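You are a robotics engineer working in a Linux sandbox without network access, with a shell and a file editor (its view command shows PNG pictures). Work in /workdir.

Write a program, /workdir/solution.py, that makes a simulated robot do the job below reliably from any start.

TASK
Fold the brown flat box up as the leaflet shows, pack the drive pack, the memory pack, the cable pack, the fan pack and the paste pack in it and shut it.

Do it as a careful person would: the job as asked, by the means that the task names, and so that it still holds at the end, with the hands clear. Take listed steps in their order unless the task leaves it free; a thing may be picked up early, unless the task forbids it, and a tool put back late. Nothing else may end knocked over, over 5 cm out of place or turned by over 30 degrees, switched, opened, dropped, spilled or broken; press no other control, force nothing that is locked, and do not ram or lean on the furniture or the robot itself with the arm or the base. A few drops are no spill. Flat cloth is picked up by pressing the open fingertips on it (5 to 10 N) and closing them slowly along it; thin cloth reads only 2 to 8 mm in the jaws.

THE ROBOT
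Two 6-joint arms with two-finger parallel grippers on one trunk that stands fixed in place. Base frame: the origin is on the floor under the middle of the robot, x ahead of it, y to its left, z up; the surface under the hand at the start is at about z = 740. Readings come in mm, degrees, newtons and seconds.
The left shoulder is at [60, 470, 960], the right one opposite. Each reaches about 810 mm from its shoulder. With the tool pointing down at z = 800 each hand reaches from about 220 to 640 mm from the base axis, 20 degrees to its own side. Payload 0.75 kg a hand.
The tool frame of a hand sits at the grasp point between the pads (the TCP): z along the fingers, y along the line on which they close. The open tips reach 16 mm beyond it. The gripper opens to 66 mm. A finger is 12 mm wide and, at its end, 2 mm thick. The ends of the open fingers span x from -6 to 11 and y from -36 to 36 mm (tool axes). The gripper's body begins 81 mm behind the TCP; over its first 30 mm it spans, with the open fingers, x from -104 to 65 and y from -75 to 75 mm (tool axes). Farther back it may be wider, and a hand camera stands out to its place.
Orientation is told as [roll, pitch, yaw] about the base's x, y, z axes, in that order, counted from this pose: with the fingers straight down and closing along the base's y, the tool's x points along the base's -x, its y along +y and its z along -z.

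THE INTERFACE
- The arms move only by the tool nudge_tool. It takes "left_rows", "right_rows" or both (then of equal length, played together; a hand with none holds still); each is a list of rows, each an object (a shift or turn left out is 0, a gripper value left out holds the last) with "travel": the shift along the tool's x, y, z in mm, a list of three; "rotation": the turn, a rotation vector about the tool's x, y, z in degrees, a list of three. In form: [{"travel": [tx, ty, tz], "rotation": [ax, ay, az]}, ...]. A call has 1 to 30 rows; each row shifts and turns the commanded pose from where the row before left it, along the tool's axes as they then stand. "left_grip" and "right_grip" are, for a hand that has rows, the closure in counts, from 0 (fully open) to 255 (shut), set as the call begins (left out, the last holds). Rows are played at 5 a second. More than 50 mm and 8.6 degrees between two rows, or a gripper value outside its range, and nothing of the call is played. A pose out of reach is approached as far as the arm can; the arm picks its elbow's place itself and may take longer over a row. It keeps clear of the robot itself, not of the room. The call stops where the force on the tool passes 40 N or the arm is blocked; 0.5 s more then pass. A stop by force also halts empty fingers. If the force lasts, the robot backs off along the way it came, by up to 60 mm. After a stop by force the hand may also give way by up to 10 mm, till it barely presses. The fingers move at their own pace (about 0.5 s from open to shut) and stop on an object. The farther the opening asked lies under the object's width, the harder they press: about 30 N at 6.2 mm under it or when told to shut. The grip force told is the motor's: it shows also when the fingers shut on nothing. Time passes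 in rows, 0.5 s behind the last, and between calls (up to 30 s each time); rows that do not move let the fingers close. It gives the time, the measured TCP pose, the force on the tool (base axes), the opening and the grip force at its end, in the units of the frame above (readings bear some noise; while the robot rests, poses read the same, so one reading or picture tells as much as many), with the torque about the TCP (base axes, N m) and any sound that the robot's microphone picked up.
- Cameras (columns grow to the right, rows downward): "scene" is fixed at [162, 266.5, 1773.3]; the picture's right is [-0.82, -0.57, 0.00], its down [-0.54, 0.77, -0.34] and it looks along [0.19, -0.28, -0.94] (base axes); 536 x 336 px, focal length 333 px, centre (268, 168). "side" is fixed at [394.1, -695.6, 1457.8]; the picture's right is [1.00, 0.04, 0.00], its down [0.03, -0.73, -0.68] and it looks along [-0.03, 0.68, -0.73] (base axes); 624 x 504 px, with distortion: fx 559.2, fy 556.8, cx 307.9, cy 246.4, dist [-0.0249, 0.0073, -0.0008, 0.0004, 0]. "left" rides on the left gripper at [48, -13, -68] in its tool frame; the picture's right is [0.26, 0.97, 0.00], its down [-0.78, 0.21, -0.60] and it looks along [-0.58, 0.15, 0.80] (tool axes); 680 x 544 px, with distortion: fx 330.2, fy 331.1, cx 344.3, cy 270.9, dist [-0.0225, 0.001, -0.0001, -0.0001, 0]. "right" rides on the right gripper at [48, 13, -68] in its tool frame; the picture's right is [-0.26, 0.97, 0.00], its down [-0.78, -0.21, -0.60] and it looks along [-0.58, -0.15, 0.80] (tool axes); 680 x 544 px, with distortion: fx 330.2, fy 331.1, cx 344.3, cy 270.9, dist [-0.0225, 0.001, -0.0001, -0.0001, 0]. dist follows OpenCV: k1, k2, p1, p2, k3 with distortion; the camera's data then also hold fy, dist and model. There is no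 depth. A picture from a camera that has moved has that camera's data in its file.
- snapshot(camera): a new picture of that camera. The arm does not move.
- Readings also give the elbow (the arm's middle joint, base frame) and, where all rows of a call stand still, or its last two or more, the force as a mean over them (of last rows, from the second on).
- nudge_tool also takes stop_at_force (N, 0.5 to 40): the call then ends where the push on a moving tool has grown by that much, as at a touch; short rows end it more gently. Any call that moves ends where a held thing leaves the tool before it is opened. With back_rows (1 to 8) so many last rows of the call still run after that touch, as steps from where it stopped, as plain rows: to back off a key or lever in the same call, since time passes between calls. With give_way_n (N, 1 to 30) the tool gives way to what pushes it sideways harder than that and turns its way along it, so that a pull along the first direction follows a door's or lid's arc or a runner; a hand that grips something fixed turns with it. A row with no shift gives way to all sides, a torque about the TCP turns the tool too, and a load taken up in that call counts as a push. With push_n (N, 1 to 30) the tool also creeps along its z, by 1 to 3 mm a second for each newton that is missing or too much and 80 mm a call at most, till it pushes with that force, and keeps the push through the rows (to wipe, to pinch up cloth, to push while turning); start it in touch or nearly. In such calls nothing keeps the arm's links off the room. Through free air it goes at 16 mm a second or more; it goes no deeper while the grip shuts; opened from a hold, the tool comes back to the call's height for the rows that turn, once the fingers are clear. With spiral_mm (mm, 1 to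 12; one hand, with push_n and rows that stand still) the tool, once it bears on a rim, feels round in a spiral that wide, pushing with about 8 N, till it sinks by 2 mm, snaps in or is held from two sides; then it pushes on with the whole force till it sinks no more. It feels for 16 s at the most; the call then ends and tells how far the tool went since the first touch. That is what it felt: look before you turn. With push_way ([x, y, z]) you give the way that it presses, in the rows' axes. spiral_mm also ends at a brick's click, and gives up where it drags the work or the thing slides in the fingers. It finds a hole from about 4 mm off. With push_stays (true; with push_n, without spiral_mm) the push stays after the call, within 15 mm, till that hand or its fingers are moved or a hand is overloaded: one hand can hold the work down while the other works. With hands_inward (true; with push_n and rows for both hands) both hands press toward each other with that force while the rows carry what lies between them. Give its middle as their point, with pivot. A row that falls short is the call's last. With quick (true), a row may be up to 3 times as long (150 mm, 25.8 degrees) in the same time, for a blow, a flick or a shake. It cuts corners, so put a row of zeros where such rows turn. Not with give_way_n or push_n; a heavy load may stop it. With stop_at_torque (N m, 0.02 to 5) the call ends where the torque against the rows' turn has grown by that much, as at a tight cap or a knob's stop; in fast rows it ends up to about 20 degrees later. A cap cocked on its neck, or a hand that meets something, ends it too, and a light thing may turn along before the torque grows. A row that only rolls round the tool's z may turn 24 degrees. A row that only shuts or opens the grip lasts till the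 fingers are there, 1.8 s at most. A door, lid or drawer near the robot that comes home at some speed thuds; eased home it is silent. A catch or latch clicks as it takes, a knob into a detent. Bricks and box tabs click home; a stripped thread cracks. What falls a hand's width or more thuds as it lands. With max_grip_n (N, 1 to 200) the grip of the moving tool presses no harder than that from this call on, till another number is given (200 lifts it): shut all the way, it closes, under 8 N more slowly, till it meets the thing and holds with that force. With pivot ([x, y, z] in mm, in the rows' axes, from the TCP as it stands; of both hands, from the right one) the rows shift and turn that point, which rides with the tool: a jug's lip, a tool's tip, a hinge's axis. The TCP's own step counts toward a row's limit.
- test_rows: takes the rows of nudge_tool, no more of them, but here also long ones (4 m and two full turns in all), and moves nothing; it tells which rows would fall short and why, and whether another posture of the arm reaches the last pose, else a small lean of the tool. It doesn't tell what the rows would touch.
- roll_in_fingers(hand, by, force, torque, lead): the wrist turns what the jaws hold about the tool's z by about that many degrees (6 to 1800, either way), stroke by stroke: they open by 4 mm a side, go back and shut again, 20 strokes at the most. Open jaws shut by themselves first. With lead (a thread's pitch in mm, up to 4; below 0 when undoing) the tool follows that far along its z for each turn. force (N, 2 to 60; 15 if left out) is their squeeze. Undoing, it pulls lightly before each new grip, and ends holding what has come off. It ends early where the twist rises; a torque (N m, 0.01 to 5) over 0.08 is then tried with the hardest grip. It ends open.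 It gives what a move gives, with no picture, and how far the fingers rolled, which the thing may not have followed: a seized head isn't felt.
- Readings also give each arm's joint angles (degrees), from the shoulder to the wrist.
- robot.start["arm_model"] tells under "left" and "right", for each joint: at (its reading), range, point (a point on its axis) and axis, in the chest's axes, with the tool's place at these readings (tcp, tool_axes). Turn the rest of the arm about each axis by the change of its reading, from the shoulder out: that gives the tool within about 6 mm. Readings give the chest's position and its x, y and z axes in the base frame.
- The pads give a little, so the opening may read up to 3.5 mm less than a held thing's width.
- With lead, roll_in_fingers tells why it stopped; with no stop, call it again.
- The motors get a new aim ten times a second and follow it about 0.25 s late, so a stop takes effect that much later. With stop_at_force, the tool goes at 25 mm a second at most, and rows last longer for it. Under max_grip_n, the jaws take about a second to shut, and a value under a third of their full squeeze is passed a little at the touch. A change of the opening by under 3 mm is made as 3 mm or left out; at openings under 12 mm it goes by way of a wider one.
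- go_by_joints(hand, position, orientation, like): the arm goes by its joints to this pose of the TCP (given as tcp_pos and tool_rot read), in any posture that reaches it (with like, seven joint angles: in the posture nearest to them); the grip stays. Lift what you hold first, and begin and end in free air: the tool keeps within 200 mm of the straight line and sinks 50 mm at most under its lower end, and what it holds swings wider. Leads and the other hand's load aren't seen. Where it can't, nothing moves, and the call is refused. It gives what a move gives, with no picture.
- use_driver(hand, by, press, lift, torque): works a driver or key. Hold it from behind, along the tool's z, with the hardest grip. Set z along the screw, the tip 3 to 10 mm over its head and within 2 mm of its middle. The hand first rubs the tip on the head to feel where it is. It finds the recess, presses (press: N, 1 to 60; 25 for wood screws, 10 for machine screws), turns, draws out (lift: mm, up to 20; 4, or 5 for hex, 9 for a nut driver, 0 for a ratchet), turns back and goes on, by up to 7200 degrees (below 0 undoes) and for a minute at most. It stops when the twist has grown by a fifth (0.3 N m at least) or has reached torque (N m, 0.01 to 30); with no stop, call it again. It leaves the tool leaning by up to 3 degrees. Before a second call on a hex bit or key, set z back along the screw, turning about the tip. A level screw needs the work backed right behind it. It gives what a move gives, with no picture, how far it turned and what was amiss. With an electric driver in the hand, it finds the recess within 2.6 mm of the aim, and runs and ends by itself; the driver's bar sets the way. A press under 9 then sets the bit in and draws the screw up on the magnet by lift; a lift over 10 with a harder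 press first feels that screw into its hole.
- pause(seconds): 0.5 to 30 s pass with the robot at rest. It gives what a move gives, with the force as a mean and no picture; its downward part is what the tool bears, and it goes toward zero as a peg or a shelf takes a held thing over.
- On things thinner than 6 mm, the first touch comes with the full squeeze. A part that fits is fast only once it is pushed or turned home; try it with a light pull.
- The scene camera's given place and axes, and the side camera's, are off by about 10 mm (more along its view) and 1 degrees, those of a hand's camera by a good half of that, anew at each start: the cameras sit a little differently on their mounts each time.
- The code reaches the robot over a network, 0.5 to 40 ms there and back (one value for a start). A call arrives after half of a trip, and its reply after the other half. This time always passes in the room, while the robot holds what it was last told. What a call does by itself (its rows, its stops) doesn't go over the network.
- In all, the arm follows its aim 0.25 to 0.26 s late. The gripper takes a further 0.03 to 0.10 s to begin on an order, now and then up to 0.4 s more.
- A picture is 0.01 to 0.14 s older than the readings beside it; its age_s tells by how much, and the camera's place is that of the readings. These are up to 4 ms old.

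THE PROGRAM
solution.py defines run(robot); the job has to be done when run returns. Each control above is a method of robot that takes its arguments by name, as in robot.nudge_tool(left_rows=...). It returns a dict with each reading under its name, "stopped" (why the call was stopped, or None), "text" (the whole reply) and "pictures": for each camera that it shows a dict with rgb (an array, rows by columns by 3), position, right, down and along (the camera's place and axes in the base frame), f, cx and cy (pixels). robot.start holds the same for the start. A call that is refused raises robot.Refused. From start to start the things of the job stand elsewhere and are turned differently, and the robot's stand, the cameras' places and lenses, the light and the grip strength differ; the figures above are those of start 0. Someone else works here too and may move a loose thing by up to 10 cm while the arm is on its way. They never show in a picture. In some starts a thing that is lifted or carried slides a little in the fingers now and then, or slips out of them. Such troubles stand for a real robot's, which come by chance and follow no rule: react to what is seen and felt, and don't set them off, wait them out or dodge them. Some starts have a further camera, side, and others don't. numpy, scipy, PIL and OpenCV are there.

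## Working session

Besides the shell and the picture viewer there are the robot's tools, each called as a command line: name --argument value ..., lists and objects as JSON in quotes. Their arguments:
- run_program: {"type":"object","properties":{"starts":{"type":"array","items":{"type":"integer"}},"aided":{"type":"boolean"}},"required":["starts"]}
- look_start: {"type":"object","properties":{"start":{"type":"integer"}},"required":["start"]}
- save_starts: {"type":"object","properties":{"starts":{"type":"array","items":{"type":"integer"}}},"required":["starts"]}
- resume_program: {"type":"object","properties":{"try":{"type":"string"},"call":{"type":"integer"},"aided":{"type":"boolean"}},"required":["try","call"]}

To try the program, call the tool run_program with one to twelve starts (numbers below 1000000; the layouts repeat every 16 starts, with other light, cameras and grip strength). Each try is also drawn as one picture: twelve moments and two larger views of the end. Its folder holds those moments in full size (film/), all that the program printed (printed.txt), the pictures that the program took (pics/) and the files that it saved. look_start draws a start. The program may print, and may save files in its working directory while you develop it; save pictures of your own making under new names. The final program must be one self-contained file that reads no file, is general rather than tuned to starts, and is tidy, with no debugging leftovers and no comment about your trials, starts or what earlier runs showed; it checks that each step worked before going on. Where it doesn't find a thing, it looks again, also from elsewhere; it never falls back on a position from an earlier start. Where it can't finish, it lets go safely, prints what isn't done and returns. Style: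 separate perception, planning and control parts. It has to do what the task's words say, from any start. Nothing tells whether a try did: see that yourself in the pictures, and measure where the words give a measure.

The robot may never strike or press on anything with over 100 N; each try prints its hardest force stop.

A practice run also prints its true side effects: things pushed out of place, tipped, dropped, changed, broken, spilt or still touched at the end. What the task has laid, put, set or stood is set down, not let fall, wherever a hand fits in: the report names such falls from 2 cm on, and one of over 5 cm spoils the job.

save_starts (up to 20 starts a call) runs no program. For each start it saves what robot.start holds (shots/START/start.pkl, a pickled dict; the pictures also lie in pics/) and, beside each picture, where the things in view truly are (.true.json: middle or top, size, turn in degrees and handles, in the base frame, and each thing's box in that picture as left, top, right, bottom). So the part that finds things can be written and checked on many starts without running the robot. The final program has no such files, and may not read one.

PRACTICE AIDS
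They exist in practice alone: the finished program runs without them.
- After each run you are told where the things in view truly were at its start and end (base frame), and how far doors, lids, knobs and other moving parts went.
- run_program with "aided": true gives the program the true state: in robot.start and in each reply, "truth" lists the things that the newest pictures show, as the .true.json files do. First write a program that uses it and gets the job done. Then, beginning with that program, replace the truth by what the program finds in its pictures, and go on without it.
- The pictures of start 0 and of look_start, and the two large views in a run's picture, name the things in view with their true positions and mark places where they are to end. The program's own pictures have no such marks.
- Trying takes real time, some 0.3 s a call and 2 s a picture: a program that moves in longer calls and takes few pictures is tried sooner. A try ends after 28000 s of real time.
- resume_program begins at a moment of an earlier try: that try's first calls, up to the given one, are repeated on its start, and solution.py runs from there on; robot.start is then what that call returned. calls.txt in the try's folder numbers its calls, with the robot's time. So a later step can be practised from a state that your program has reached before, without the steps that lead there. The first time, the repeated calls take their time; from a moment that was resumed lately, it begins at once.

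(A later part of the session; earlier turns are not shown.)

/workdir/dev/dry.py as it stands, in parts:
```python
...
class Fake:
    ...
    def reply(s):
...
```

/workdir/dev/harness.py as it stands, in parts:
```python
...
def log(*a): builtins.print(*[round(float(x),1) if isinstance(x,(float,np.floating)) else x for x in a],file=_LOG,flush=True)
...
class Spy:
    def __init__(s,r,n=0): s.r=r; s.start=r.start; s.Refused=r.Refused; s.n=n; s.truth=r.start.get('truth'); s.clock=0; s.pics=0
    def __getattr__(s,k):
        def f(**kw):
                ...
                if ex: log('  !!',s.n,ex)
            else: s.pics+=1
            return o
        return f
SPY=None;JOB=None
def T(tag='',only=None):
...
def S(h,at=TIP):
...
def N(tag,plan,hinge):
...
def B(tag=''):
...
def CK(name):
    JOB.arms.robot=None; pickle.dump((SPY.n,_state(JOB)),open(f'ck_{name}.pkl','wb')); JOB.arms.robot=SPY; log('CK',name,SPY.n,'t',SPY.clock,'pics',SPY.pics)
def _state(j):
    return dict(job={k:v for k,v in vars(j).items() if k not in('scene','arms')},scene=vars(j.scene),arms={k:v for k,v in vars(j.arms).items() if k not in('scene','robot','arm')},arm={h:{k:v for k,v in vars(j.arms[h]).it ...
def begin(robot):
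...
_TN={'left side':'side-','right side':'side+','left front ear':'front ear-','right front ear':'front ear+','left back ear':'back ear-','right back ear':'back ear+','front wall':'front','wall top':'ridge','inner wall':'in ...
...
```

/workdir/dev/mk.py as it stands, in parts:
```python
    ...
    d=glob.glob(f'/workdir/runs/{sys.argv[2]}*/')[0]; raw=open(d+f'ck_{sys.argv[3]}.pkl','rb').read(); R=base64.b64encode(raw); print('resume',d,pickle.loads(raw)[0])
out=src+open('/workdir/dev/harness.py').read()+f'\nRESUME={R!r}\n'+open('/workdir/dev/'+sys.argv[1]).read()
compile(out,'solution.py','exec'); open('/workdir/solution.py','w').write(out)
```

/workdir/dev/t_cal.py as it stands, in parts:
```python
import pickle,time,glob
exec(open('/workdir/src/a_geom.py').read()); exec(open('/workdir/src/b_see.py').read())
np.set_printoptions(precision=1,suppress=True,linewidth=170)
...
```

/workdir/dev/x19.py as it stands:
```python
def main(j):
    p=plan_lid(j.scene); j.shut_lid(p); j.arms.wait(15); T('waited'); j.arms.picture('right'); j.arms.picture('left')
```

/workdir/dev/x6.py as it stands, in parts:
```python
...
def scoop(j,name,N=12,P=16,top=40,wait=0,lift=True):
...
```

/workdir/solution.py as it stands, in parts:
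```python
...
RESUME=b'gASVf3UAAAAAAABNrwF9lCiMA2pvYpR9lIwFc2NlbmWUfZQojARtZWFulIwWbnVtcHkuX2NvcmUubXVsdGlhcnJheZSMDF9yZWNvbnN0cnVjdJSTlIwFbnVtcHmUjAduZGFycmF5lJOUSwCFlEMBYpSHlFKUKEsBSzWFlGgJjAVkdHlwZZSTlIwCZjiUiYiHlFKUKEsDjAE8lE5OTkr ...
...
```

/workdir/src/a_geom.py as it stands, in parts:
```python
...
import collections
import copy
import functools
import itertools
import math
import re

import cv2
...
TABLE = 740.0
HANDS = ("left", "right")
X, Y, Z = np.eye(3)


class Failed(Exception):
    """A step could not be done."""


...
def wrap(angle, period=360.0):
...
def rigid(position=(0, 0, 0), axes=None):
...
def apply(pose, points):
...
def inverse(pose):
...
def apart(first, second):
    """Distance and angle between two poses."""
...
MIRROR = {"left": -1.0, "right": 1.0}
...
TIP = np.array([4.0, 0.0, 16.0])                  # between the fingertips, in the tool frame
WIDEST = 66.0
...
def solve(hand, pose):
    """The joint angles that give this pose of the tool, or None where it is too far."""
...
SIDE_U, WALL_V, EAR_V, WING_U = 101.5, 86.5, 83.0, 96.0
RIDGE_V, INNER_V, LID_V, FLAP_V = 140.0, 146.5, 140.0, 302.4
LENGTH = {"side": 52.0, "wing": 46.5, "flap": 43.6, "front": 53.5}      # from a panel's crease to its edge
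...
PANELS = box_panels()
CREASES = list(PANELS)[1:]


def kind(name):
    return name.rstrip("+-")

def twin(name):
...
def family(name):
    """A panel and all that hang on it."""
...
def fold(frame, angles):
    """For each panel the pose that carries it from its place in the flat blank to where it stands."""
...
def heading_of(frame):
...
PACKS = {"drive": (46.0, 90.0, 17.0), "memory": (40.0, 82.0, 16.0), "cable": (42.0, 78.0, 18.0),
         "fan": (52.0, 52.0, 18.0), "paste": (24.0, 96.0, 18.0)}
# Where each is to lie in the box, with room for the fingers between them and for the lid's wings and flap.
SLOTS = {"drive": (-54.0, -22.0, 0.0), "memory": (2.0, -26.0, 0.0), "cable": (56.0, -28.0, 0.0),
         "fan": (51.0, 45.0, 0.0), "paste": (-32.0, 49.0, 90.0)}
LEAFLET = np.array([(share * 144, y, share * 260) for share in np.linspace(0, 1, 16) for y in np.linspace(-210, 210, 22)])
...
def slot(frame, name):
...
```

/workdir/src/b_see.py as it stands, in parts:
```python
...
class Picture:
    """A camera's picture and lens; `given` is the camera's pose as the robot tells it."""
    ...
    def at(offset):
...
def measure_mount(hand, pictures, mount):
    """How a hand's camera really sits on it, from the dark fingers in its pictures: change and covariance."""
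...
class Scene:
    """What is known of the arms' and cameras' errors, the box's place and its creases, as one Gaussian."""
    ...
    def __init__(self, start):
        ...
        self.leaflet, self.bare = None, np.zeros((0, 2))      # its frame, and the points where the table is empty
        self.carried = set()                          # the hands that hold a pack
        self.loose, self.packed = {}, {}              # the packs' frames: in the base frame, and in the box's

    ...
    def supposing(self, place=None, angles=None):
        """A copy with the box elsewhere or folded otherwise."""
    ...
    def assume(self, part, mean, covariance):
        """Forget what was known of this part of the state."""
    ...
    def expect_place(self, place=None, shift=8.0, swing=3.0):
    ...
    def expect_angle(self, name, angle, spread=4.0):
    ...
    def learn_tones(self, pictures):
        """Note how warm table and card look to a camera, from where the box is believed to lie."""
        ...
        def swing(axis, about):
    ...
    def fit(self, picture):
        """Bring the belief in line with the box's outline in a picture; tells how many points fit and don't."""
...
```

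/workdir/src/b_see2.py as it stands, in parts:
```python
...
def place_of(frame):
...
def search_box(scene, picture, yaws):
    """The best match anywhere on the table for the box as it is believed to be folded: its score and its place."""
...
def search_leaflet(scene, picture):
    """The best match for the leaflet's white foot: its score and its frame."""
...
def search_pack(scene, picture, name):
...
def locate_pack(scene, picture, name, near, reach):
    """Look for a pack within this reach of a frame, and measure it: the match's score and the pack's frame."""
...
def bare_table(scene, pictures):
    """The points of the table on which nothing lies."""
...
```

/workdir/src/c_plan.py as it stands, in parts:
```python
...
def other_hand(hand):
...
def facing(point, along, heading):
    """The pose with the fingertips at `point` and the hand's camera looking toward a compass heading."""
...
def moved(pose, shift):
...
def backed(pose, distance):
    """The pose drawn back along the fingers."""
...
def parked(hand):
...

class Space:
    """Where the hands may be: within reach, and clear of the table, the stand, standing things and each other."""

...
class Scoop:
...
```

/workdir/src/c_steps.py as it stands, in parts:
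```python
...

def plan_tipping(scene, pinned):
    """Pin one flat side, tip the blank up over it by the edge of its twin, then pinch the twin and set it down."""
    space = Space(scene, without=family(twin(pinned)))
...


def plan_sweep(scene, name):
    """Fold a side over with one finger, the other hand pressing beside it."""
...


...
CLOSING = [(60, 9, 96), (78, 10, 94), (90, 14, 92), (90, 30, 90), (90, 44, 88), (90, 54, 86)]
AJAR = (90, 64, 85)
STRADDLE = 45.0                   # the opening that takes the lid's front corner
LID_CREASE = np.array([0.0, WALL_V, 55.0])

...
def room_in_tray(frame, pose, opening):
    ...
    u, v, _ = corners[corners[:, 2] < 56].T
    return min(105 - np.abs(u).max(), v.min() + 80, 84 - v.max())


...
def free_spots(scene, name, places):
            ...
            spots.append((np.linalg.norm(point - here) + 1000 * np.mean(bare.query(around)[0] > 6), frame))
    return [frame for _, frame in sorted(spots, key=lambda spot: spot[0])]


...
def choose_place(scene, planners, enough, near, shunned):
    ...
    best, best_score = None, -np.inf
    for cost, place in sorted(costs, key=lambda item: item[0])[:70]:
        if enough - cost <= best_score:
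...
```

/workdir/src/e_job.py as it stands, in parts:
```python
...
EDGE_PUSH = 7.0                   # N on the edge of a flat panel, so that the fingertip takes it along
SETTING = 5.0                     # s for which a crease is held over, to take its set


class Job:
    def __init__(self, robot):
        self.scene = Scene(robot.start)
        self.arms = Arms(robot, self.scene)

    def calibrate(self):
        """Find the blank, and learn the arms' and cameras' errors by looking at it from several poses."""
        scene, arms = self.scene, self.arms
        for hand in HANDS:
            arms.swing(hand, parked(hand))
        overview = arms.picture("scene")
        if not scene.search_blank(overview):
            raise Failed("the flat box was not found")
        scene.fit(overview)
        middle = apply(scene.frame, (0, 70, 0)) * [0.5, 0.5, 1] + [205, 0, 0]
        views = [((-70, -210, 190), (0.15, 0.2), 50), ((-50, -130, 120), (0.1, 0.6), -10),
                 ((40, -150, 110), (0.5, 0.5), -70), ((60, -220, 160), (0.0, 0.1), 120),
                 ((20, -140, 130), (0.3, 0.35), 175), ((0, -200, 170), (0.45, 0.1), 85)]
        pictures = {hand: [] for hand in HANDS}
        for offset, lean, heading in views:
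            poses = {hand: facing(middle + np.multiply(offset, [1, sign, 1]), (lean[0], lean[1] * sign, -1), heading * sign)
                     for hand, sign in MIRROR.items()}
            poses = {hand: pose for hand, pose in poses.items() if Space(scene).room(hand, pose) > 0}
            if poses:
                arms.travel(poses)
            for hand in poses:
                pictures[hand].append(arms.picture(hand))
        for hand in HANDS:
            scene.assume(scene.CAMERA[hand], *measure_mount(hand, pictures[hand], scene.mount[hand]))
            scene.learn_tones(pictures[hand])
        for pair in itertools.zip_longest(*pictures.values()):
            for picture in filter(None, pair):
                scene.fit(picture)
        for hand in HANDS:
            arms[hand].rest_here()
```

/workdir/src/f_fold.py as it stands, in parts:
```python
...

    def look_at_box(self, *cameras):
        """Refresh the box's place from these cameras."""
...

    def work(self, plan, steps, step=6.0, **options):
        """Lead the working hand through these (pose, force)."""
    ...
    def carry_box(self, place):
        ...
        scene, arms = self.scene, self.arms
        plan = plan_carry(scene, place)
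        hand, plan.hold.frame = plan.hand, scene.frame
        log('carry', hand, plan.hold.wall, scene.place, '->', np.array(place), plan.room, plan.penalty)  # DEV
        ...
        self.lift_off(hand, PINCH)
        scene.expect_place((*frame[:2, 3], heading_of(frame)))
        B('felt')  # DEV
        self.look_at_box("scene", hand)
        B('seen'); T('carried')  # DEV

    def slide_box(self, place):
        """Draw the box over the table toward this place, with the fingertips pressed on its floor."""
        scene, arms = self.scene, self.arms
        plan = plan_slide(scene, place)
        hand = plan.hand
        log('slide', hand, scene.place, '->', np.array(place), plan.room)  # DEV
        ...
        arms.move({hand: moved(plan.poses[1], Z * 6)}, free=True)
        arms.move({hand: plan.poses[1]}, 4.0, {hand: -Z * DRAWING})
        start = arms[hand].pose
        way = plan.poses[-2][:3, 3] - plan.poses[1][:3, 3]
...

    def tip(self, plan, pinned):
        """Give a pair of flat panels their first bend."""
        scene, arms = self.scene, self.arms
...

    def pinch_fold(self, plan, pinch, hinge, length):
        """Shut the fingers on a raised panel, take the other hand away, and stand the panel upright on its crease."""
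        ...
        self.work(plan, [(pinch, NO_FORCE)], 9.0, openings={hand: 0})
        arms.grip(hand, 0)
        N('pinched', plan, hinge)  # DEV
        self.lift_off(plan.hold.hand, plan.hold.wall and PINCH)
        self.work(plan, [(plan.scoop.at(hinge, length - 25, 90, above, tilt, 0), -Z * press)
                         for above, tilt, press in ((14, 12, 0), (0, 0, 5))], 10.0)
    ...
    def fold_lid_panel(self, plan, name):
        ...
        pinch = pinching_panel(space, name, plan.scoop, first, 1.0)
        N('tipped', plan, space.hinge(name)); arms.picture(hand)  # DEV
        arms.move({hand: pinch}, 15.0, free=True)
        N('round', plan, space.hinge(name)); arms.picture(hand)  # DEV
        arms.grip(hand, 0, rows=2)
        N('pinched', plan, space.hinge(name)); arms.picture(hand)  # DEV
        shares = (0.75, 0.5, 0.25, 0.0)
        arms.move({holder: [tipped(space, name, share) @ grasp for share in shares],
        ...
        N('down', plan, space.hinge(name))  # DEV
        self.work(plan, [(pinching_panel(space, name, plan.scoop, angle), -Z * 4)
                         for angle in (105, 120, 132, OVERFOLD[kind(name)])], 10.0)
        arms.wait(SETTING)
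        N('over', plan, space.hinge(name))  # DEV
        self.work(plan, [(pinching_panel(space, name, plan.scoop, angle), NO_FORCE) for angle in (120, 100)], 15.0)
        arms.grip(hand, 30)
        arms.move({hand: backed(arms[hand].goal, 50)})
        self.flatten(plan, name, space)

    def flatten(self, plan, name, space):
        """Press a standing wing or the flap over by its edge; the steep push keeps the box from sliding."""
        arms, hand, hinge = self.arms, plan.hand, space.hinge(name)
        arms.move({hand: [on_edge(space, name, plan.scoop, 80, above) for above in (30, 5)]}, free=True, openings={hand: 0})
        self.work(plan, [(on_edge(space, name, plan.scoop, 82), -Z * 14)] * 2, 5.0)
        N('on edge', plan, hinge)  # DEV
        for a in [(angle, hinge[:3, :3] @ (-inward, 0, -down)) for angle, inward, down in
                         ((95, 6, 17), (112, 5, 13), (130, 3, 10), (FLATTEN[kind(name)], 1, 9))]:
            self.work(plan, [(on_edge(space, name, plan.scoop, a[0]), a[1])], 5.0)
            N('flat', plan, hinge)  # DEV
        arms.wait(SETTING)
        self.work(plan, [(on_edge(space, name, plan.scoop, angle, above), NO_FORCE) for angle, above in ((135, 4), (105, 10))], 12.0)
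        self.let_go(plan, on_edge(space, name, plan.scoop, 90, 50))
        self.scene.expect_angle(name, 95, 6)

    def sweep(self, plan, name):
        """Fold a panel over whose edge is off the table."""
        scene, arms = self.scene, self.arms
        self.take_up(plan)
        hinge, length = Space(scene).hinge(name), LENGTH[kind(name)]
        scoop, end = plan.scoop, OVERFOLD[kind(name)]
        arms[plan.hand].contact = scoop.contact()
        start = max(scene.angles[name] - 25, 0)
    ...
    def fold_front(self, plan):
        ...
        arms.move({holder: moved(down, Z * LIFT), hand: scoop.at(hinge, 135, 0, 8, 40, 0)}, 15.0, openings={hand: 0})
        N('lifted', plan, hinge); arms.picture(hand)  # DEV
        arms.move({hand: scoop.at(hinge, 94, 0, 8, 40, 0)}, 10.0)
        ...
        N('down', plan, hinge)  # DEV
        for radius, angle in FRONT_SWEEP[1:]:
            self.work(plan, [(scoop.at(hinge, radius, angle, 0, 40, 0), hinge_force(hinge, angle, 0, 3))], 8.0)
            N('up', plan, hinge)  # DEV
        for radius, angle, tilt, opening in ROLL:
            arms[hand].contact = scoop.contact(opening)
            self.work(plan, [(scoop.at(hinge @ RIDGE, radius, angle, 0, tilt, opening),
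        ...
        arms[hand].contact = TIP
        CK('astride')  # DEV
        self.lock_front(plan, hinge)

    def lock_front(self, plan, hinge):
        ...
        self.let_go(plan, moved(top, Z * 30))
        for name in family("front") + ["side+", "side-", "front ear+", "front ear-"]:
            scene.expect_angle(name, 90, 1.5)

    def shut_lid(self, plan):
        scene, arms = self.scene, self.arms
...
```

```bash
cd /workdir && python3 - <<'E'
p='/workdir/src/a_geom.py'; s=open(p).read()
s=s.replace('"drive": (-54.0, -22.0, 0.0)','"drive": (-54.0, -23.0, 0.0)').replace('"paste": (-32.0, 49.0, 90.0)','"paste": (-32.0, 48.0, 90.0)'); open(p,'w').write(s)
p='/workdir/src/c_steps.py'; s=open(p).read()
s=s.replace('84 - v.max())','88 - v.max())')
s+='''

Step = collections.namedtuple("Step", "title planner action enough")


def next_fold(scene, locked):
    """The next step in folding the box up, by how its panels stand; None when it is ready to be packed."""
    angles = scene.angles

    def step(title, planner, action, name=None, enough=16.0):
        arguments = {} if name is None else {"name": name}
        return Step(title, functools.partial(planner, **arguments), (action, arguments), enough)

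    def outermost(*names):
        return min(names, key=angles.get)

    if not locked:
        far = far_side(scene)
        if angles[twin(far)] < 14:
            return step("bending the sides", plan_tipping, "tip", far, 6.0)
        for name in (far, twin(far)):
            if angles[name] < 70:
                return step("raising " + name, plan_sweep, "sweep", name, 5.0)
    for name, least in (("front ear+", 62), ("front ear-", 62), ("back ear+", 85), ("back ear-", 85)):
        if angles[name] < least and angles["back"] < 30 and (kind(name) == "back ear" or not locked):
            return step("folding " + name, plan_ear, "fold_ear", name, 12.0)
    if not locked:
        return step("rolling the front wall", plan_front, "fold_front")
    if angles["back"] < 30:
        for name, least in (("flap", 40), ("wing+", 68), ("wing-", 68)):
            if angles[name] < least:
                return step("folding " + name, plan_lid_panel, "fold_lid_panel", name)
            if name != "flap" and angles[name] < 86:
                return step("pressing " + name, plan_flattening, "flatten_again", name)
        return step("raising the lid", plan_raising, "raise_lid")
    return None
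'''
s=s.replace('''    def outermost(*names):
        return min(names, key=angles.get)

''','')
s=s.replace('def plan_tipping(scene, pinned):','def plan_tipping(scene, name):')
a=s.index('def plan_tipping'); b=s.index('def plan_sweep')
s=s[:a]+s[a:b].replace('pinned','name').replace('"""Pin one flat side,','"""Pin this flat side,')+s[b:]
open(p,'w').write(s)

p='/workdir/src/e_job.py'; s=open(p).read()
a=s.index('class Job:')
s=s[:a]+'''class Job:
    def __init__(self, robot):
        self.scene = Scene(robot.start)
        self.arms = Arms(robot, self.scene)
        self.first_picture = Picture("scene", robot.start["pictures"]["scene"])
        self.locked = False                           # whether the front wall's tabs are home
        self.tries = collections.Counter()

    # ---- looking

    def calibrate(self):
        """Find the blank, and learn the arms' and cameras' errors by looking at it from several poses."""
        scene, arms = self.scene, self.arms
        for hand in HANDS:
            arms.swing(hand, parked(hand))
        overview = arms.picture("scene")
        scene.expect_place(HOME)
        score, place = search_box(scene, overview, range(0, 360, 3))
        if score < 0.35:
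            raise Failed("the flat box was not found")
        scene.expect_place(place, 25.0, 4.0)
        scene.learn_tones([overview])
        scene.fit(overview)
        scene.leaflet = max((search_leaflet(scene, picture) for picture in (overview, self.first_picture)), key=first)[1]
        middle = apply(scene.frame, (0, 70, 0)) * [0.5, 0.5, 1] + [205, 0, 0]
        views = [((-70, -210, 190), (0.15, 0.2), 50), ((-50, -130, 120), (0.1, 0.6), -10),
                 ((40, -150, 110), (0.5, 0.5), -70), ((60, -220, 160), (0.0, 0.1), 120),
                 ((20, -140, 130), (0.3, 0.35), 175), ((0, -200, 170), (0.45, 0.1), 85)]
        pictures = {hand: [] for hand in HANDS}
        for offset, lean, heading in views:
            poses = {hand: facing(middle + np.multiply(offset, [1, sign, 1]), (lean[0], lean[1] * sign, -1), heading * sign)
                     for hand, sign in MIRROR.items()}
            poses = {hand: pose for hand, pose in poses.items() if Space(scene).room(hand, pose) > 0}
            if poses:
                arms.travel(poses)
            for hand in poses:
                pictures[hand].append(arms.picture(hand))
        for hand in HANDS:
            scene.assume(scene.CAMERA[hand], *measure_mount(hand, pictures[hand], scene.mount[hand]))
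            scene.learn_tones(pictures[hand])
        for pair in itertools.zip_longest(*pictures.values()):
            for picture in filter(None, pair):
                scene.fit(picture)
        scene.fit(overview)
        scene.leaflet = max((search_leaflet(scene, picture) for picture in (overview, self.first_picture)), key=first)[1]
        for hand in HANDS:
            arms[hand].rest_here()
        pictures = [self.first_picture, overview, *self.look_around(0)]
        scene.bare = bare_table(scene, pictures)
        self.find_packs(PACKS, pictures)

    def look_around(self, turn_number):
        """Pictures of the table on both sides of the box, from one of several places."""
        x, y, heading = ((265, 400, 0), (300, 300, 35), (330, 480, -45), (430, 330, -150))[turn_number % 4]
        self.arms.travel({hand: facing((x, -sign * y, TABLE + 250), -Z, -sign * heading) for hand, sign in MIRROR.items()},
                         openings=dict.fromkeys(HANDS, WIDEST))
        return [self.arms.picture(camera) for camera in (*HANDS, "scene")]

    def find_packs(self, names, pictures):
        """Note where these packs lie, as far as the pictures show them."""
        for name in names:
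            score, frame = max((search_pack(self.scene, picture, name) for picture in pictures), key=first)
            log('find', name, round(score, 2), place_of(frame))  # DEV
            if score > 0.42:
                self.scene.loose[name] = frame

    def look_at_box(self, *cameras):
        """Refresh the box's place from these cameras."""
        self.scene.expect_place()
        pictures = [self.arms.picture(camera) for camera in cameras]
        for picture in pictures:
            self.scene.fit(picture)
        return pictures

    def survey(self, doubtful=()):
        """Look the box over with all cameras; the creases named may stand at any angle."""
        scene, arms = self.scene, self.arms
        on_lid = any(name in family("back") for name in doubtful)
        target = apply(scene.frame, (0, 150 if on_lid else 0, 0))
        arms.travel({hand: viewing_pose(Space(scene), hand, target) for hand in HANDS}, openings=dict.fromkeys(HANDS, WIDEST))
        pictures = [arms.picture(camera) for camera in (*HANDS, "scene")]
        SURVEY(self, pictures, doubtful)  # DEV
        return pictures
'''
open(p,'w').write(s)
p='/workdir/src/a_geom.py'; s=open(p).read()
s=s.replace('import math\n','import math\nimport operator\n').replace('X, Y, Z = np.eye(3)\n','X, Y, Z = np.eye(3)\nby_score = operator.itemgetter(0)\n'); open(p,'w').write(s)
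import re
for f in ('e_job','c_steps'):
    p=f'/workdir/src/{f}.py'; s=open(p).read(); s=s.replace('key=first','key=by_score').replace('key=lambda item: item[0]','key=by_score').replace('key=lambda spot: spot[0]','key=by_score'); open(p,'w').write(s)

p='/workdir/src/f_fold.py'; s=open(p).read()
a=s.index('    def look_at_box'); b=s.index('    def work(self')
s=s[:a]+'''    def pinch(self, hand, thick=False):
        """Shut the fingers, and make sure that they have card between them."""
        width = self.arms.grip(hand, 0, rows=2)
        if not (5.5 < width < 11.5 if thick else 0.8 < width < 5.0):
            raise Failed(f"the {hand} hand's fingers closed to {width} mm")

    def take_hold(self, hold, press=HOLDING):
        """From above its place, press a hand on the box, or take a wall between its fingers and press that down."""
        arms, hand = self.arms, hold.hand
        spot = self.scene.frame @ inverse(hold.frame) @ hold.poses[0]
        arms[hand].contact = TIP
        if hold.wall is None:
            arms.move({hand: moved(spot, Z * 6)}, free=True)
            arms.settle(hand, within=2.0)
            arms.press(hand, spot, press)
        else:
            arms.move({hand: [moved(spot, Z * 50), spot]}, 15.0, free=True)
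            arms.settle(hand, within=2.0)
            self.pinch(hand, hold.wall == "front")
            if press:
                arms.move({hand: spot}, 4.0, {hand: -Z * press})

    def take_up(self, plan, press=HOLDING):
        """Bring both hands over their places, look, and take hold of the box."""
        scene, hold = self.scene, plan.hold
        log(plan.hand, 'room', plan.room, 'pen', plan.penalty, 'hold', hold.wall, hold.room, hold.penalty)  # DEV
        hold.frame = scene.frame
        self.arms.travel({plan.hand: plan.poses[0], hold.hand: hold.poses[1]},
                         openings={plan.hand: getattr(plan, "start_opening", plan.opening), hold.hand: hold.opening})
        pictures = self.look_at_box(*HANDS)
        NOTE(self, 'above', pictures)  # DEV
        self.take_hold(hold, press)
        pictures = self.look_at_box(plan.hand)
        NOTE(self, 'held', pictures)  # DEV

'''+s[b:]
# carrying and sliding end without a look of their own
s=s.replace('''        B('felt')  # DEV
        self.look_at_box("scene", hand)
        B('seen'); T('carried')  # DEV
''','')
s=s.replace('''        scene.expect_place((*frame[:2, 3], heading_of(frame)))
        B('felt')  # DEV
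        scene.expect_place(None, 15.0, 6.0)
        for camera in ("scene", hand):
            scene.fit(arms.picture(camera))
        B('seen'); T('slid')  # DEV
''','''        scene.expect_place(place_of(frame))
''').replace('scene.expect_place((*frame[:2, 3], heading_of(frame)))','scene.expect_place(place_of(frame))')
s=s.replace('''        plan = plan_carry(scene, place)
''','''        plan = required(plan_carry(scene, place))
''').replace('''        plan = plan_slide(scene, place)
''','''        plan = required(plan_slide(scene, place))
''')
s=s.replace("        arms.move({hand: plan.poses[1]}, 4.0, {hand: -Z * DRAWING})\n","        arms.press(hand, plan.poses[1], DRAWING)\n")
a=s.index('    def tip(self'); b=s.index('    def pinch_fold')
s=s[:a]+s[a:b].replace('pinned','name').replace('"""Give a pair of flat panels their first bend."""','"""Give the two flat sides their first bend."""')+s[b:]
s=s.replace('''        arms.grip(hand, 0)
        N('pinched', plan, hinge)  # DEV
''','''        N('pinched', plan, hinge)  # DEV
        self.pinch(hand)
''')
s=s.replace("N('tipped', plan, space.hinge(name)); arms.picture(hand)","N('tipped', plan, space.hinge(name))").replace("        N('round', plan, space.hinge(name)); arms.picture(hand)  # DEV\n        arms.grip(hand, 0, rows=2)\n        N('pinched', plan, space.hinge(name)); arms.picture(hand)  # DEV\n","        N('round', plan, space.hinge(name))  # DEV\n        self.pinch(hand)\n")
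a=s.index('''        self.work(plan, [(pinching_panel(space, name, plan.scoop, angle), -Z * 4)'''); b=s.index('    def sweep(self')
s=s[:a]+'''        self.work(plan, [(pinching_panel(space, name, plan.scoop, angle), -Z * 4)
                         for angle in np.linspace(90, OVERFOLD[kind(name)], 5)[1:]], 10.0)
        arms.wait(SETTING / 2)
        N('over', plan, space.hinge(name))  # DEV
        self.work(plan, [(pinching_panel(space, name, plan.scoop, angle), NO_FORCE) for angle in (105, 90)], 15.0)
        arms.grip(hand, 34)
        if name == "flap":
            self.let_go(plan, backed(arms[hand].goal, 60))
            scene.expect_angle(name, 62, 8)
        else:
            arms.move({hand: backed(arms[hand].goal, 50)})
            self.flatten(plan, name)

    def flatten_again(self, plan, name):
        self.take_up(plan, 0)
        self.flatten(plan, name)

    def flatten(self, plan, name):
        """Press a standing wing over by its edge; the steep push keeps the box from sliding."""
        arms, hand, space = self.arms, plan.hand, Space(self.scene, angles={"back": 0, "lid": 0})
        axes = space.hinge(name)[:3, :3]
        arms.move({hand: [on_edge(space, name, plan.scoop, 80, above) for above in (30, 5)]}, free=True, openings={hand: 0})
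        self.work(plan, [(on_edge(space, name, plan.scoop, angle), axes @ (-inward, 0, -down)) for angle, inward, down in
                         ((82, 0, 14), (82, 0, 14), (95, 6, 17), (112, 5, 13), (130, 3, 10), (FLATTEN, 1, 9))], 4.0)
        arms.wait(SETTING)
        N('flat', plan, space.hinge(name))  # DEV
        self.work(plan, [(on_edge(space, name, plan.scoop, angle, above), NO_FORCE) for angle, above in ((130, 4), (105, 10))], 12.0)
        self.let_go(plan, on_edge(space, name, plan.scoop, 90, 50))
        self.scene.expect_angle(name, 93, 6)

'''+s[b:]
s=s.replace("N('lifted', plan, hinge); arms.picture(hand)","N('lifted', plan, hinge)")
s=s.replace('''        for radius, angle in FRONT_SWEEP[1:]:
            self.work(plan, [(scoop.at(hinge, radius, angle, 0, 40, 0), hinge_force(hinge, angle, 0, 3))], 8.0)
            N('up', plan, hinge)  # DEV
''','''        self.work(plan, [(scoop.at(hinge, radius, angle, 0, 40, 0), hinge_force(hinge, angle, 0, 3))
                         for radius, angle in FRONT_SWEEP[1:]], 8.0)
        N('up', plan, hinge)  # DEV
''').replace("        CK('astride')  # DEV\n","")
s=s.replace('''        for name in family("front") + ["side+", "side-", "front ear+", "front ear-"]:
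            scene.expect_angle(name, 90, 1.5)
''','''        self.locked = arms.heard.count("click") >= 2
        for name, angle in LOCKED.items():
            scene.expect_angle(name, angle, 1.5)
''')
a=s.index('    def shut_lid')
s=s[:a]+'''    # ---- the lid

    def push_lid(self, plan, frame, way, newtons, step):
        poses = [on_lid(frame, plan.axes, *station) for station in way]
        self.work(plan, [(pose, newtons * inward) for pose, inward in poses], step)

    def raise_lid(self, plan):
        """Tip the tray, get under the lid's end, and fold the back wall up with it."""
        scene, arms = self.scene, self.arms
        self.take_up(plan, 0)
        hand, holder = plan.hand, plan.hold.hand
        frame, down = scene.frame, arms[holder].goal
        arms[hand].contact = TIP
        arms.move({holder: tipped(Space(scene), "flap") @ inverse(frame) @ down, hand: under_lid(frame, plan.axes, 50)}, 12.0)
        T('tipped')  # DEV
        arms.move({hand: under_lid(frame, plan.axes, -24)}, 12.0)
        T('under')  # DEV
        arms.move({holder: down, hand: on_lid(frame, plan.axes, *RAISING[0])[0]}, 8.0)
        self.push_lid(plan, frame, RAISING[1:], 3, 15.0)
        arms.wait(2.0)
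        T('raised')  # DEV
        self.push_lid(plan, frame, [(70, 8, 100), (44, 6, 98)], 0, 15.0)
        self.let_go(plan, behind_lid(frame, plan.axes)[0])
        scene.expect_angle("back", 51, 6)
        scene.expect_angle("lid", 4, 6)

    def shut_lid(self, plan):
        """Push the lid over till it stands ajar, with the other hand standing on the front wall; then tuck the flap in."""
        scene, arms = self.scene, self.arms
        self.take_up(plan, 0)
        hand, holder = plan.hand, plan.hold.hand
        frame, down, ridge = scene.frame, arms[holder].goal, on_ridge(arms[holder].pose, scene.frame)
        arms[hand].contact = TIP
        arms.grip(holder, 24)
        arms.move({holder: [moved(down, Z * 45), moved(ridge, Z * 14)], hand: behind_lid(frame, plan.axes)}, 15.0, free=True)
        arms.grip(holder, 0)
        arms.move({holder: moved(ridge, Z * 5)}, free=True)
        arms.settle(holder, within=1.5)
        arms.press(holder, ridge, 14)
        T('ridge'); S(holder)  # DEV
        self.push_lid(plan, frame, CLOSING, 4, 10.0)
        T('close'); S(hand)  # DEV
        arms.move({holder: moved(ridge, Z * 1)}, forces={holder: NO_FORCE})
        arms.move({holder: backed(moved(ridge, Z * 8), 50)})
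        self.push_lid(plan, frame, [AJAR], 4, 8.0)
        T('ajar'); S(hand)  # DEV
        self.tuck_flap(plan, frame)
        for name, angle in SHUT.items():
            scene.expect_angle(name, angle, 3)

    def tuck_flap(self, plan, frame):
        """One hand straddles the lid's front corner and bends the flap in, while the other backs the box."""
        arms, hand, tuck = self.arms, plan.hand, plan.tuck
        tucker, stop = arms[tuck.hand], tuck.stop.poses[-1]
        backward = frame[:3, 1]

        def astride(lid, point, back=0.0, down=0.0):
            return astride_lid(frame, tuck.scoop, lid, np.asarray(point, float)), backward * back - Z * down

        first = astride(66, on_flap(66, 45))[0]
        tucker.contact = tuck.scoop.contact(STRADDLE)
        clear = moved(tucker.goal, Z * 65)
        arms.move({tuck.hand: [clear, *joint_path(tuck.hand, clear, moved(first, Z * 30), 4), moved(first, Z * 8)]},
                  free=True, openings={tuck.hand: STRADDLE})
        arms.settle(tuck.hand, within=1.5)
        self.work(tuck, [astride(66, on_flap(66, 45), 0, 1)], 4.0)
        T('astride'); S(tuck.hand, tucker.contact)  # DEV
        behind = moved(stop, backward * 12)
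        arms.move({hand: [backed(arms[hand].goal, 30), moved(behind, Z * 70), moved(behind, Z * 7)]},
                  forces={hand: NO_FORCE}, free=True)
        arms.move({hand: moved(stop, Z * 7)}, 6.0, free=True)
        arms.settle(hand, within=1.5)
        arms.press(hand, stop, 14)
        T('stop'); S(hand)  # DEV
        frame = moved(frame, backward * (np.dot(apply(arms[hand].pose, TIP) - apply(stop, TIP), backward) - 4))
        self.work(tuck, [astride(66, on_flap(66, flap), back, 2) for flap, back in ((70, 0), (85, 1.5))], 4.0)
        extra = 0.0
        for lid, flap in TUCKING:
            pose, force = astride(lid, on_flap(lid, flap), 1.5, 3)
            self.work(tuck, [(moved(pose, backward * extra), force)], 4.0)
            short = np.dot(apply(pose, tucker.contact) - apply(tucker.pose, tucker.contact), backward)
            extra = np.clip(extra + 0.7 * short, -4, 14)
            T('tuck %.0f' % extra)  # DEV
        self.work(tuck, [astride(lid, (0, -WALL_V, 65), 0, down) for lid, down in ((83, 3), (91, 6), (91, 15), (91, 15))], 4.0)
        T('tucked')  # DEV
        self.lift_off(tuck.hand)
        arms.move({hand: moved(stop, Z * 1)}, forces={hand: NO_FORCE})
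        arms.move({hand: [moved(behind, Z * 8), moved(behind, Z * 90)]})
'''
open(p,'w').write(s)

p='/workdir/src/c_steps.py'; s=open(p).read()
s=s.replace('''AJAR = (90, 64, 85)
''','''AJAR = (90, 64, 85)
TUCKING = [(67, 96), (68, 102), (70, 104), (72, 104), (75, 104), (79, 104)]       # the lid's angle and the flap's
''')
open(p,'w').write(s)
p='/workdir/src/c_plan.py'; s=open(p).read()
s=s.replace('''class Space:
''','''def required(plan):
    if plan is None:
        raise Failed("there is no room for the hands")
    return plan


class Space:
''')
open(p,'w').write(s)
p='/workdir/src/a_geom.py'; s=open(p).read()
s=s.replace('''CREASES = list(PANELS)[1:]
''','''CREASES = list(PANELS)[1:]
# How the creases stand once the front wall's tabs are home, and once the lid is shut.
LOCKED = {"front": 90, "ridge": 79, "inner": 101, "side+": 89, "side-": 89, "front ear+": 90, "front ear-": 90}
SHUT = {"back": 89, "lid": 92, "flap": 87}
''')
open(p,'w').write(s)

open('/workdir/src/g_pack.py','w').write('''
    # ---- the packs

    def see_pack(self, hand, name, near, reach=45.0):
        """Where a hand's camera sees a pack that should lie about here, or None."""
        score, frame = locate_pack(self.scene, self.arms.picture(hand), name, near, reach)
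        log('see', name, round(score, 2), place_of(frame), PT(name))  # DEV
        return frame if score > 0.45 else None

    def pick_up(self, name, targets):
        """Go over a pack, look at it, and take it so that it can be set down in one of these frames."""
        scene, arms = self.scene, self.arms
        plan = required(plan_picking(scene, name, targets))
        hand = plan.hand
        for _ in range(3):
            arms.travel({hand: plan.poses[0], other_hand(hand): parked(other_hand(hand))}, openings={hand: WIDEST})
            believed = scene.loose.pop(name)
            found = self.see_pack(hand, name, believed)
            if found is None:
                raise Failed(f"the {name} pack isn't where it was")
            scene.loose[name] = found
            plan = required(plan_picking(scene, name, targets, [hand]))
            distance, angle = apart(plan.poses[0], arms[hand].goal)
            if distance < 30 and angle < 25:
                break
        log('pick', name, hand, 'lean', plan.lean, plan.worth)  # DEV
        arms[hand].contact = TIP
        arms.move({hand: [plan.poses[1], moved(plan.poses[2], Z * 18)]}, free=True, openings={hand: plan.opening})
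        arms.settle(hand, within=1.5)
        arms.move({hand: plan.poses[2]}, 9.0, free=True)
        del scene.loose[name]
        width = arms.grip(hand, 0, PACK_GRIP, rows=6)
        log('   gripped', width, arms.reply[hand + '_gripper_force'], PT(name, hand))  # DEV
        if abs(width - PACKS[name][0] + 1.5) > 4.5:
            raise Failed(f"the fingers closed to {width} mm at the {name} pack")
        scene.carried[hand] = name
        arms.move({hand: moved(plan.poses[2], Z * 75)}, 20.0, free=True)
        return plan

    def still_holding(self, hand):
        name = self.scene.carried[hand]
        log('   holding', self.arms.opening(hand), PT(name, hand))  # DEV
        if self.arms.opening(hand) < PACKS[name][0] - 8:
            del self.scene.carried[hand]
            raise Failed(f"the {name} pack slipped out of the fingers")

    def set_down(self, plan, name, targets):
        """Carry the held pack to one of the frames that targets() gives, and let go of it there."""
        scene, arms, hand = self.scene, self.arms, plan.hand

        def setting():
            self.still_holding(hand)
            bare = scene.supposing()
            bare.carried = {}
            return required(plan_setting(Space(bare), name, hand, plan.held, targets()))

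        arms.travel({hand: setting().poses[0]})
        self.still_holding(hand)
        pictures = self.look_at_box(hand)
        NOTE(self, 'over slot', pictures)  # DEV
        final = setting()
        arms.move({hand: moved(final.poses[1], Z * 26)}, 20.0, free=True)
        arms.settle(hand, within=1.2)
        arms.move({hand: final.poses[1]}, 7.0, free=True)
        self.still_holding(hand)
        del scene.carried[hand]
        arms.grip(hand, PACKS[name][0] + 6, rows=2)
        arms.move({hand: [moved(final.poses[1], Z * 30), final.poses[0] @ rigid(X * 15)]}, 15.0, free=True)
        arms.grip(hand, WIDEST)
        found = self.see_pack(hand, name, final.frame, 25.0)
        return final.frame if found is None else found

    def move_aside(self, name, places):
        """Put a pack on a bare spot, out of the way of the box at these places."""
        for spot in free_spots(self.scene, name, places)[:12]:
            plan = plan_picking(self.scene, name, [spot])
            if plan is not None and plan.worth > 10:
                self.scene.loose[name] = self.set_down(self.pick_up(name, [spot]), name, lambda: [spot])
                return
        raise Failed(f"there is no spot to put the {name} pack")

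    def pack(self, name):
        """Find a pack and lay it in its slot; one that lies badly for that is first put where it can be reached well."""
        scene = self.scene
        while name not in scene.loose:
            self.attempt(f"finding the {name} pack", 6)
            self.find_packs([name], self.look_around(self.tries[f"finding the {name} pack"]))
        plan = plan_picking(scene, name, [slot(scene.frame, name)])
        if plan is None or plan.worth < 8:
            self.move_aside(name, [scene.place])
            return
        plan = self.pick_up(name, [slot(scene.frame, name)])
        scene.packed[name] = inverse(scene.frame) @ self.set_down(plan, name, lambda: [slot(scene.frame, name)])
        log('packed', name, place_of(scene.packed[name]), PT(name))  # DEV

    # ---- the course of the job

    def attempt(self, title, most):
        self.tries[title] += 1
        if self.tries[title] > most:
            raise GivenUp(title)

    def withdraw(self):
        """Let go of whatever the hands hold, wherever they were stopped, and get them up into free air."""
        scene, arms = self.scene, self.arms
        for hand in HANDS:
            arms[hand].rest_here()
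        for hand in list(scene.carried):
            self.put_back(hand)
        for _ in range(3):
            try:
                arms.move({hand: arms[hand].pose for hand in HANDS}, free=True, max_grip_n=200,
                          openings={hand: min(max(arms.opening(hand) + 8, 26), WIDEST) for hand in HANDS})
                for hand in HANDS:
                    arms[hand].rest_here()
                    arms.move({hand: way_out(hand, arms[hand].pose)}, 15.0, free=True)
                for hand in HANDS:
                    arms.swing(hand, arms[hand].goal)
                return
            except (Failed, arms.robot.Refused) as trouble:
                log('withdraw:', trouble)  # DEV
                for hand in HANDS:
                    arms[hand].rest_here()

    def put_back(self, hand):
        """Lower a held pack straight down till it rests on something."""
        arms = self.arms
        pose = arms[hand].pose
        drop = apply(pose, TIP)[2] - TABLE - 5
        del self.scene.carried[hand]
        with contextlib.suppress(Failed):
            arms.move({hand: moved(pose, Z * -drop)}, 8.0, stop_at_force=12)

    def move_box(self, place):
        """Clear the way, and draw the box to this place."""
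        scene = self.scene
        places = [place, mirrored(scene, HOME)]
        for name in list(scene.loose):
            if clearance(footprints(scene, places), name, scene.loose[name]) < 30:
                self.move_aside(name, places)
        if distance_between(place, scene.place) > 12:
            if max(scene.angles[name] for name in SIDES) > 64:
                self.carry_box(place)
            else:
                self.slide_box(place)

    def take_step(self, step):
        """Do a step where the box lies, or first move the box to where the hands have room for it."""
        scene, tries = self.scene, self.tries
        place = scene.place
        shunned = [place] if tries[step.title] == 2 and not tries["moving for " + step.title] else []
        supposed = scene.supposing()
        supposed.loose = {}
        plan = step.planner(supposed)
        patience = tries["moving for " + step.title]
        if plan is None or plan.worth < step.enough - 5 * patience or shunned:
            self.attempt("moving for " + step.title, 6)
            place = required(choose_place(scene, *step.wishes, shunned))
            log('>> move for', step.title, scene.place, '->', place, plan and plan.worth)  # DEV
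            self.move_box(place)
            return ()
        if any(clearance(footprints(scene, []), name, frame) < 22 for name, frame in scene.loose.items()):
            self.attempt("clearing for " + step.title, 4)
            self.move_box(place)
            return ()
        self.attempt(step.title, 5)
        log('>>', step.title, 'worth', plan.worth)  # DEV
        self.doubtful = step.doubtful
        getattr(self, step.action)(step.planner(scene) or plan, *step.arguments)
        return step.doubtful

    def work_through(self):
        scene = self.scene
        while True:
            CK('%02d' % sum(self.tries.values()))  # DEV
            step = next_fold(scene, self.locked)
            waiting = [name for name in PACKS if name not in scene.packed]
            if step is None and not waiting and is_shut(scene):
                return
            self.doubtful = ()
            try:
                if step is None and waiting:
                    self.attempt(f"packing the {waiting[0]} pack", 8)
                    self.pack(waiting[0])
                    if len(scene.packed) < len(PACKS):
                        continue
                else:
                    self.take_step(step or shutting_step(scene))
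            except (Failed, self.arms.robot.Refused) as trouble:
                log('FAILED:', trouble); T('failed')  # DEV
                self.withdraw()
            self.survey(self.doubtful)
''')
p='/workdir/src/c_steps.py'; s=open(p).read()
a=s.index('Step = collections.namedtuple')
s=s[:a]+'''def way_out(hand, pose):
    """Poses by which a hand leaves the box: back along its fingers, then up, as far as it can reach."""
    back = backed(pose, 35)
    poses = [back, moved(back, Z * max(20.0, TABLE + 150 - back[2, 3]))]
    return [pose] + [later for later in poses if solve(hand, later) is not None]


class Step:
    """Something to be done to the box: how it is planned, and the name of the job's method that does it."""

    def __init__(self, scene, title, planner, action, name=None, enough=16.0, doubtful=None):
        self.title, self.action, self.enough = title, action, enough
        self.arguments = () if name is None else (name,)
        self.planner = lambda scene: planner(scene, *self.arguments)
        self.doubtful = doubtful or self.arguments            # the creases that may stand anyhow afterward
        # What the box is moved for, if it must be: planners with the angles that they meet, their worth, a place.
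        self.wishes = [(self.planner, {})], enough + 6, scene.place if enough < 10 else mirrored(scene, HOME)


def next_fold(scene, locked):
    """The next step in folding the box up, by how its panels stand; None when it is ready to be packed."""
    angles, far = scene.angles, far_side(scene)
    if not locked:
        if angles[twin(far)] < 14:
            step = Step(scene, "bending the sides", plan_tipping, "tip", far, 6.0, SIDES)
            step.wishes[0].extend((functools.partial(plan_sweep, name=name), {far: 23, twin(far): 48}) for name in SIDES)
            return step
        for name in (far, twin(far)):
            if angles[name] < 70:
                return Step(scene, "raising " + name, plan_sweep, "sweep", name, 5.0)
    for name, least in (("front ear+", 62), ("front ear-", 62), ("back ear+", 85), ("back ear-", 85)):
        if angles[name] < least and angles["back"] < 30 and (kind(name) == "back ear" or not locked):
            return Step(scene, "folding " + name, plan_ear, "fold_ear", name, 18.0)
    if not locked:
        return Step(scene, "rolling the front wall", plan_front, "fold_front", doubtful=list(LOCKED))
    if angles["back"] < 30:
        for name, least in (("flap", 40), ("wing+", 68), ("wing-", 68)):
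            if angles[name] < least:
                return Step(scene, "folding " + name, plan_lid_panel, "fold_lid_panel", name)
            if name != "flap" and angles[name] < 86:
                return Step(scene, "pressing " + name, plan_flattening, "flatten_again", name)
        return Step(scene, "raising the lid", plan_raising, "raise_lid", doubtful=list(SHUT))
    return None


def shutting_step(scene):
    return Step(scene, "shutting the lid", plan_shutting, "shut_lid", doubtful=list(SHUT))


def is_shut(scene):
    """Whether the lid's front edge lies down on the front wall, with the flap inside."""
    poses = fold(np.eye(4), scene.angles)
    edge, tip = apply(poses["lid"], (0, FLAP_V, 0)), apply(poses["flap"], (0, FLAP_V + LENGTH["flap"], 0))
    return edge[2] < 66 and tip[1] > -WALL_V
'''
open(p,'w').write(s)
p='/workdir/src/a_geom.py'; s=open(p).read()
s=s.replace('import copy\n','import contextlib\nimport copy\n').replace('''    """A step could not be done."""
''','''    """A step went wrong; it may be tried again."""


class GivenUp(Exception):
    """A step went wrong too often."""
'''); open(p,'w').write(s)
p='/workdir/src/b_see.py'; s=open(p).read()
s=s.replace('self.carried = set()                          # the hands that hold a pack','self.carried = {}                             # which pack a hand holds'); open(p,'w').write(s)
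p='/workdir/src/d_move.py'; s=open(p).read()
s=s.replace('''SETTING = 5.0 ''','''PACK_GRIP = 15.0                  # N with which a pack is held
SETTING = 5.0 '''); open(p,'w').write(s)
p='/workdir/src/e_job.py'; s=open(p).read()
s=s.replace('''SETTING = 5.0 ''','''PACK_GRIP = 15.0                  # N with which a pack is held
SETTING = 5.0 ''').replace("        self.tries = collections.Counter()\n","        self.tries = collections.Counter()\n        self.doubtful = ()                            # the creases that the current step works on\n"); open(p,'w').write(s)
p='/workdir/src/g_pack.py'; s=open(p).read()
s=s.replace("            return ()\n","            return\n").replace("        return step.doubtful\n",""); open(p,'w').write(s)
E
grep -n PACK_GRIP src/*.py
cat >> dev/harness.py <<'E'
TRUE={}
def _merge():
    for t in SPY.truth or []: TRUE[t['name']]=t
def PT(name,hand=None):
    t={x['name']:x for x in SPY.truth or []}.get(name+' pack')
    if t is None: return ''
    if hand: return 'inhand %s tilt %s'%(np.round(apply(inverse(JOB.arms[hand].pose),t['centre'])),t['tilt'])
    return 'true %s %s tilt %s'%(t['centre'],t['yaw'],t['tilt'])
def _true_state(seen):
    D={}
    for tr in seen:
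        for t in tr or []: D[t['name']]=t
    b=D.get('brown flat box'); A={_TN[n[15:]]:t['now'] for n,t in D.items() if 'now' in t and n[15:] in _TN}
    return (None if b is None else np.array([*b['centre'][:2],b['yaw']])),A,D
def _dump(j,tag,pictures,doubtful,scene):
    pl,A,D=_true_state(SPY.seen[-len(pictures):])
    pickle.dump(dict(tag=tag,scene=vars(scene),doubtful=doubtful,place=pl,angles=A,things=D,locked=j.locked,pics=SPY.raw[-len(pictures):]),open('d_%04d_%s.pkl'%(SPY.n,tag.split()[0]),'wb'))
    return pl,A
def NOTE(j,tag,pictures):
    pl,A=_dump(j,tag,pictures,(),j.scene); e='' if pl is None else np.r_[j.scene.place[:2]-pl[:2],wrap(j.scene.place[2]-pl[2])]
    log(f'[{SPY.n}]   {tag} est-true',e)
def SURVEY(j,pictures,doubtful):
    sc=j.scene; pl,A=_dump(j,'survey',pictures,doubtful,sc); was=sc.place
    if pl is None: return
    for n,a in A.items(): sc.expect_angle(n,a,1.5)
    sc.expect_place(pl)
    g=[sc.fit(p) for p in pictures]
    log(f'[{SPY.n}] t={SPY.clock:.0f} SURVEY true',pl,'was',np.r_[was[:2]-pl[:2],wrap(was[2]-pl[2])],'fit',np.r_[sc.place[:2]-pl[:2],wrap(sc.place[2]-pl[2])],' '.join(f'{n}={a:.0f}' for n,a in A.items() if abs(a)>1),'| unseen',[n for n in doubtful if n not in A])
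E
python3 - <<'E'
p='/workdir/dev/harness.py'; s=open(p).read()
s=s.replace("s.clock=0; s.pics=0","s.clock=0; s.pics=0; s.seen=[]; s.raw=[]")
s=s.replace("            else: s.pics+=1\n","""            else:
                s.pics+=1; c=kw['camera']; d=dict(o['pictures'][c]); d['rgb']=cv2.imencode('.png',np.asarray(d['rgb'],np.uint8))[1]; s.seen=s.seen[-5:]+[o.get('truth')]; s.raw=s.raw[-5:]+[(c,d)]
""")
s=s.replace("log('CK',name,SPY.n,'t',SPY.clock,'pics',SPY.pics)","log('CK',name,SPY.n)")
s=s.replace("return dict(job={k:v for k,v in vars(j).items() if k not in('scene','arms')}","return dict(job={k:v for k,v in vars(j).items() if k not in('scene','arms','first_picture')}")
open(p,'w').write(s)
open('/workdir/dev/y1.py','w').write('''def main(j):
    if RESUME is None: j.calibrate(); B('cal'); T('cal'); log('leaflet',place_of(j.scene.leaflet),'bare',len(j.scene.bare))
    try: j.work_through(); log('DONE',SPY.clock,SPY.n,SPY.pics)
    except GivenUp as e: log('GIVEN UP',e)
''')
E
sed -n 1,200p dev/dry.py | grep -n 'DRYW\|snapshot' 
```

```text
src/e_job.py:9:PACK_GRIP = 15.0                  # N with which a pack is held
src/g_pack.py:32:        width = arms.grip(hand, 0, PACK_GRIP, rows=6)
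34:                w=66*(1-k[h+'_grip']/255); s.w[h]=w if w>1 else G.get('DRYW',lambda w:1.5)(s.w[h])
39:    def snapshot(s,camera):
```

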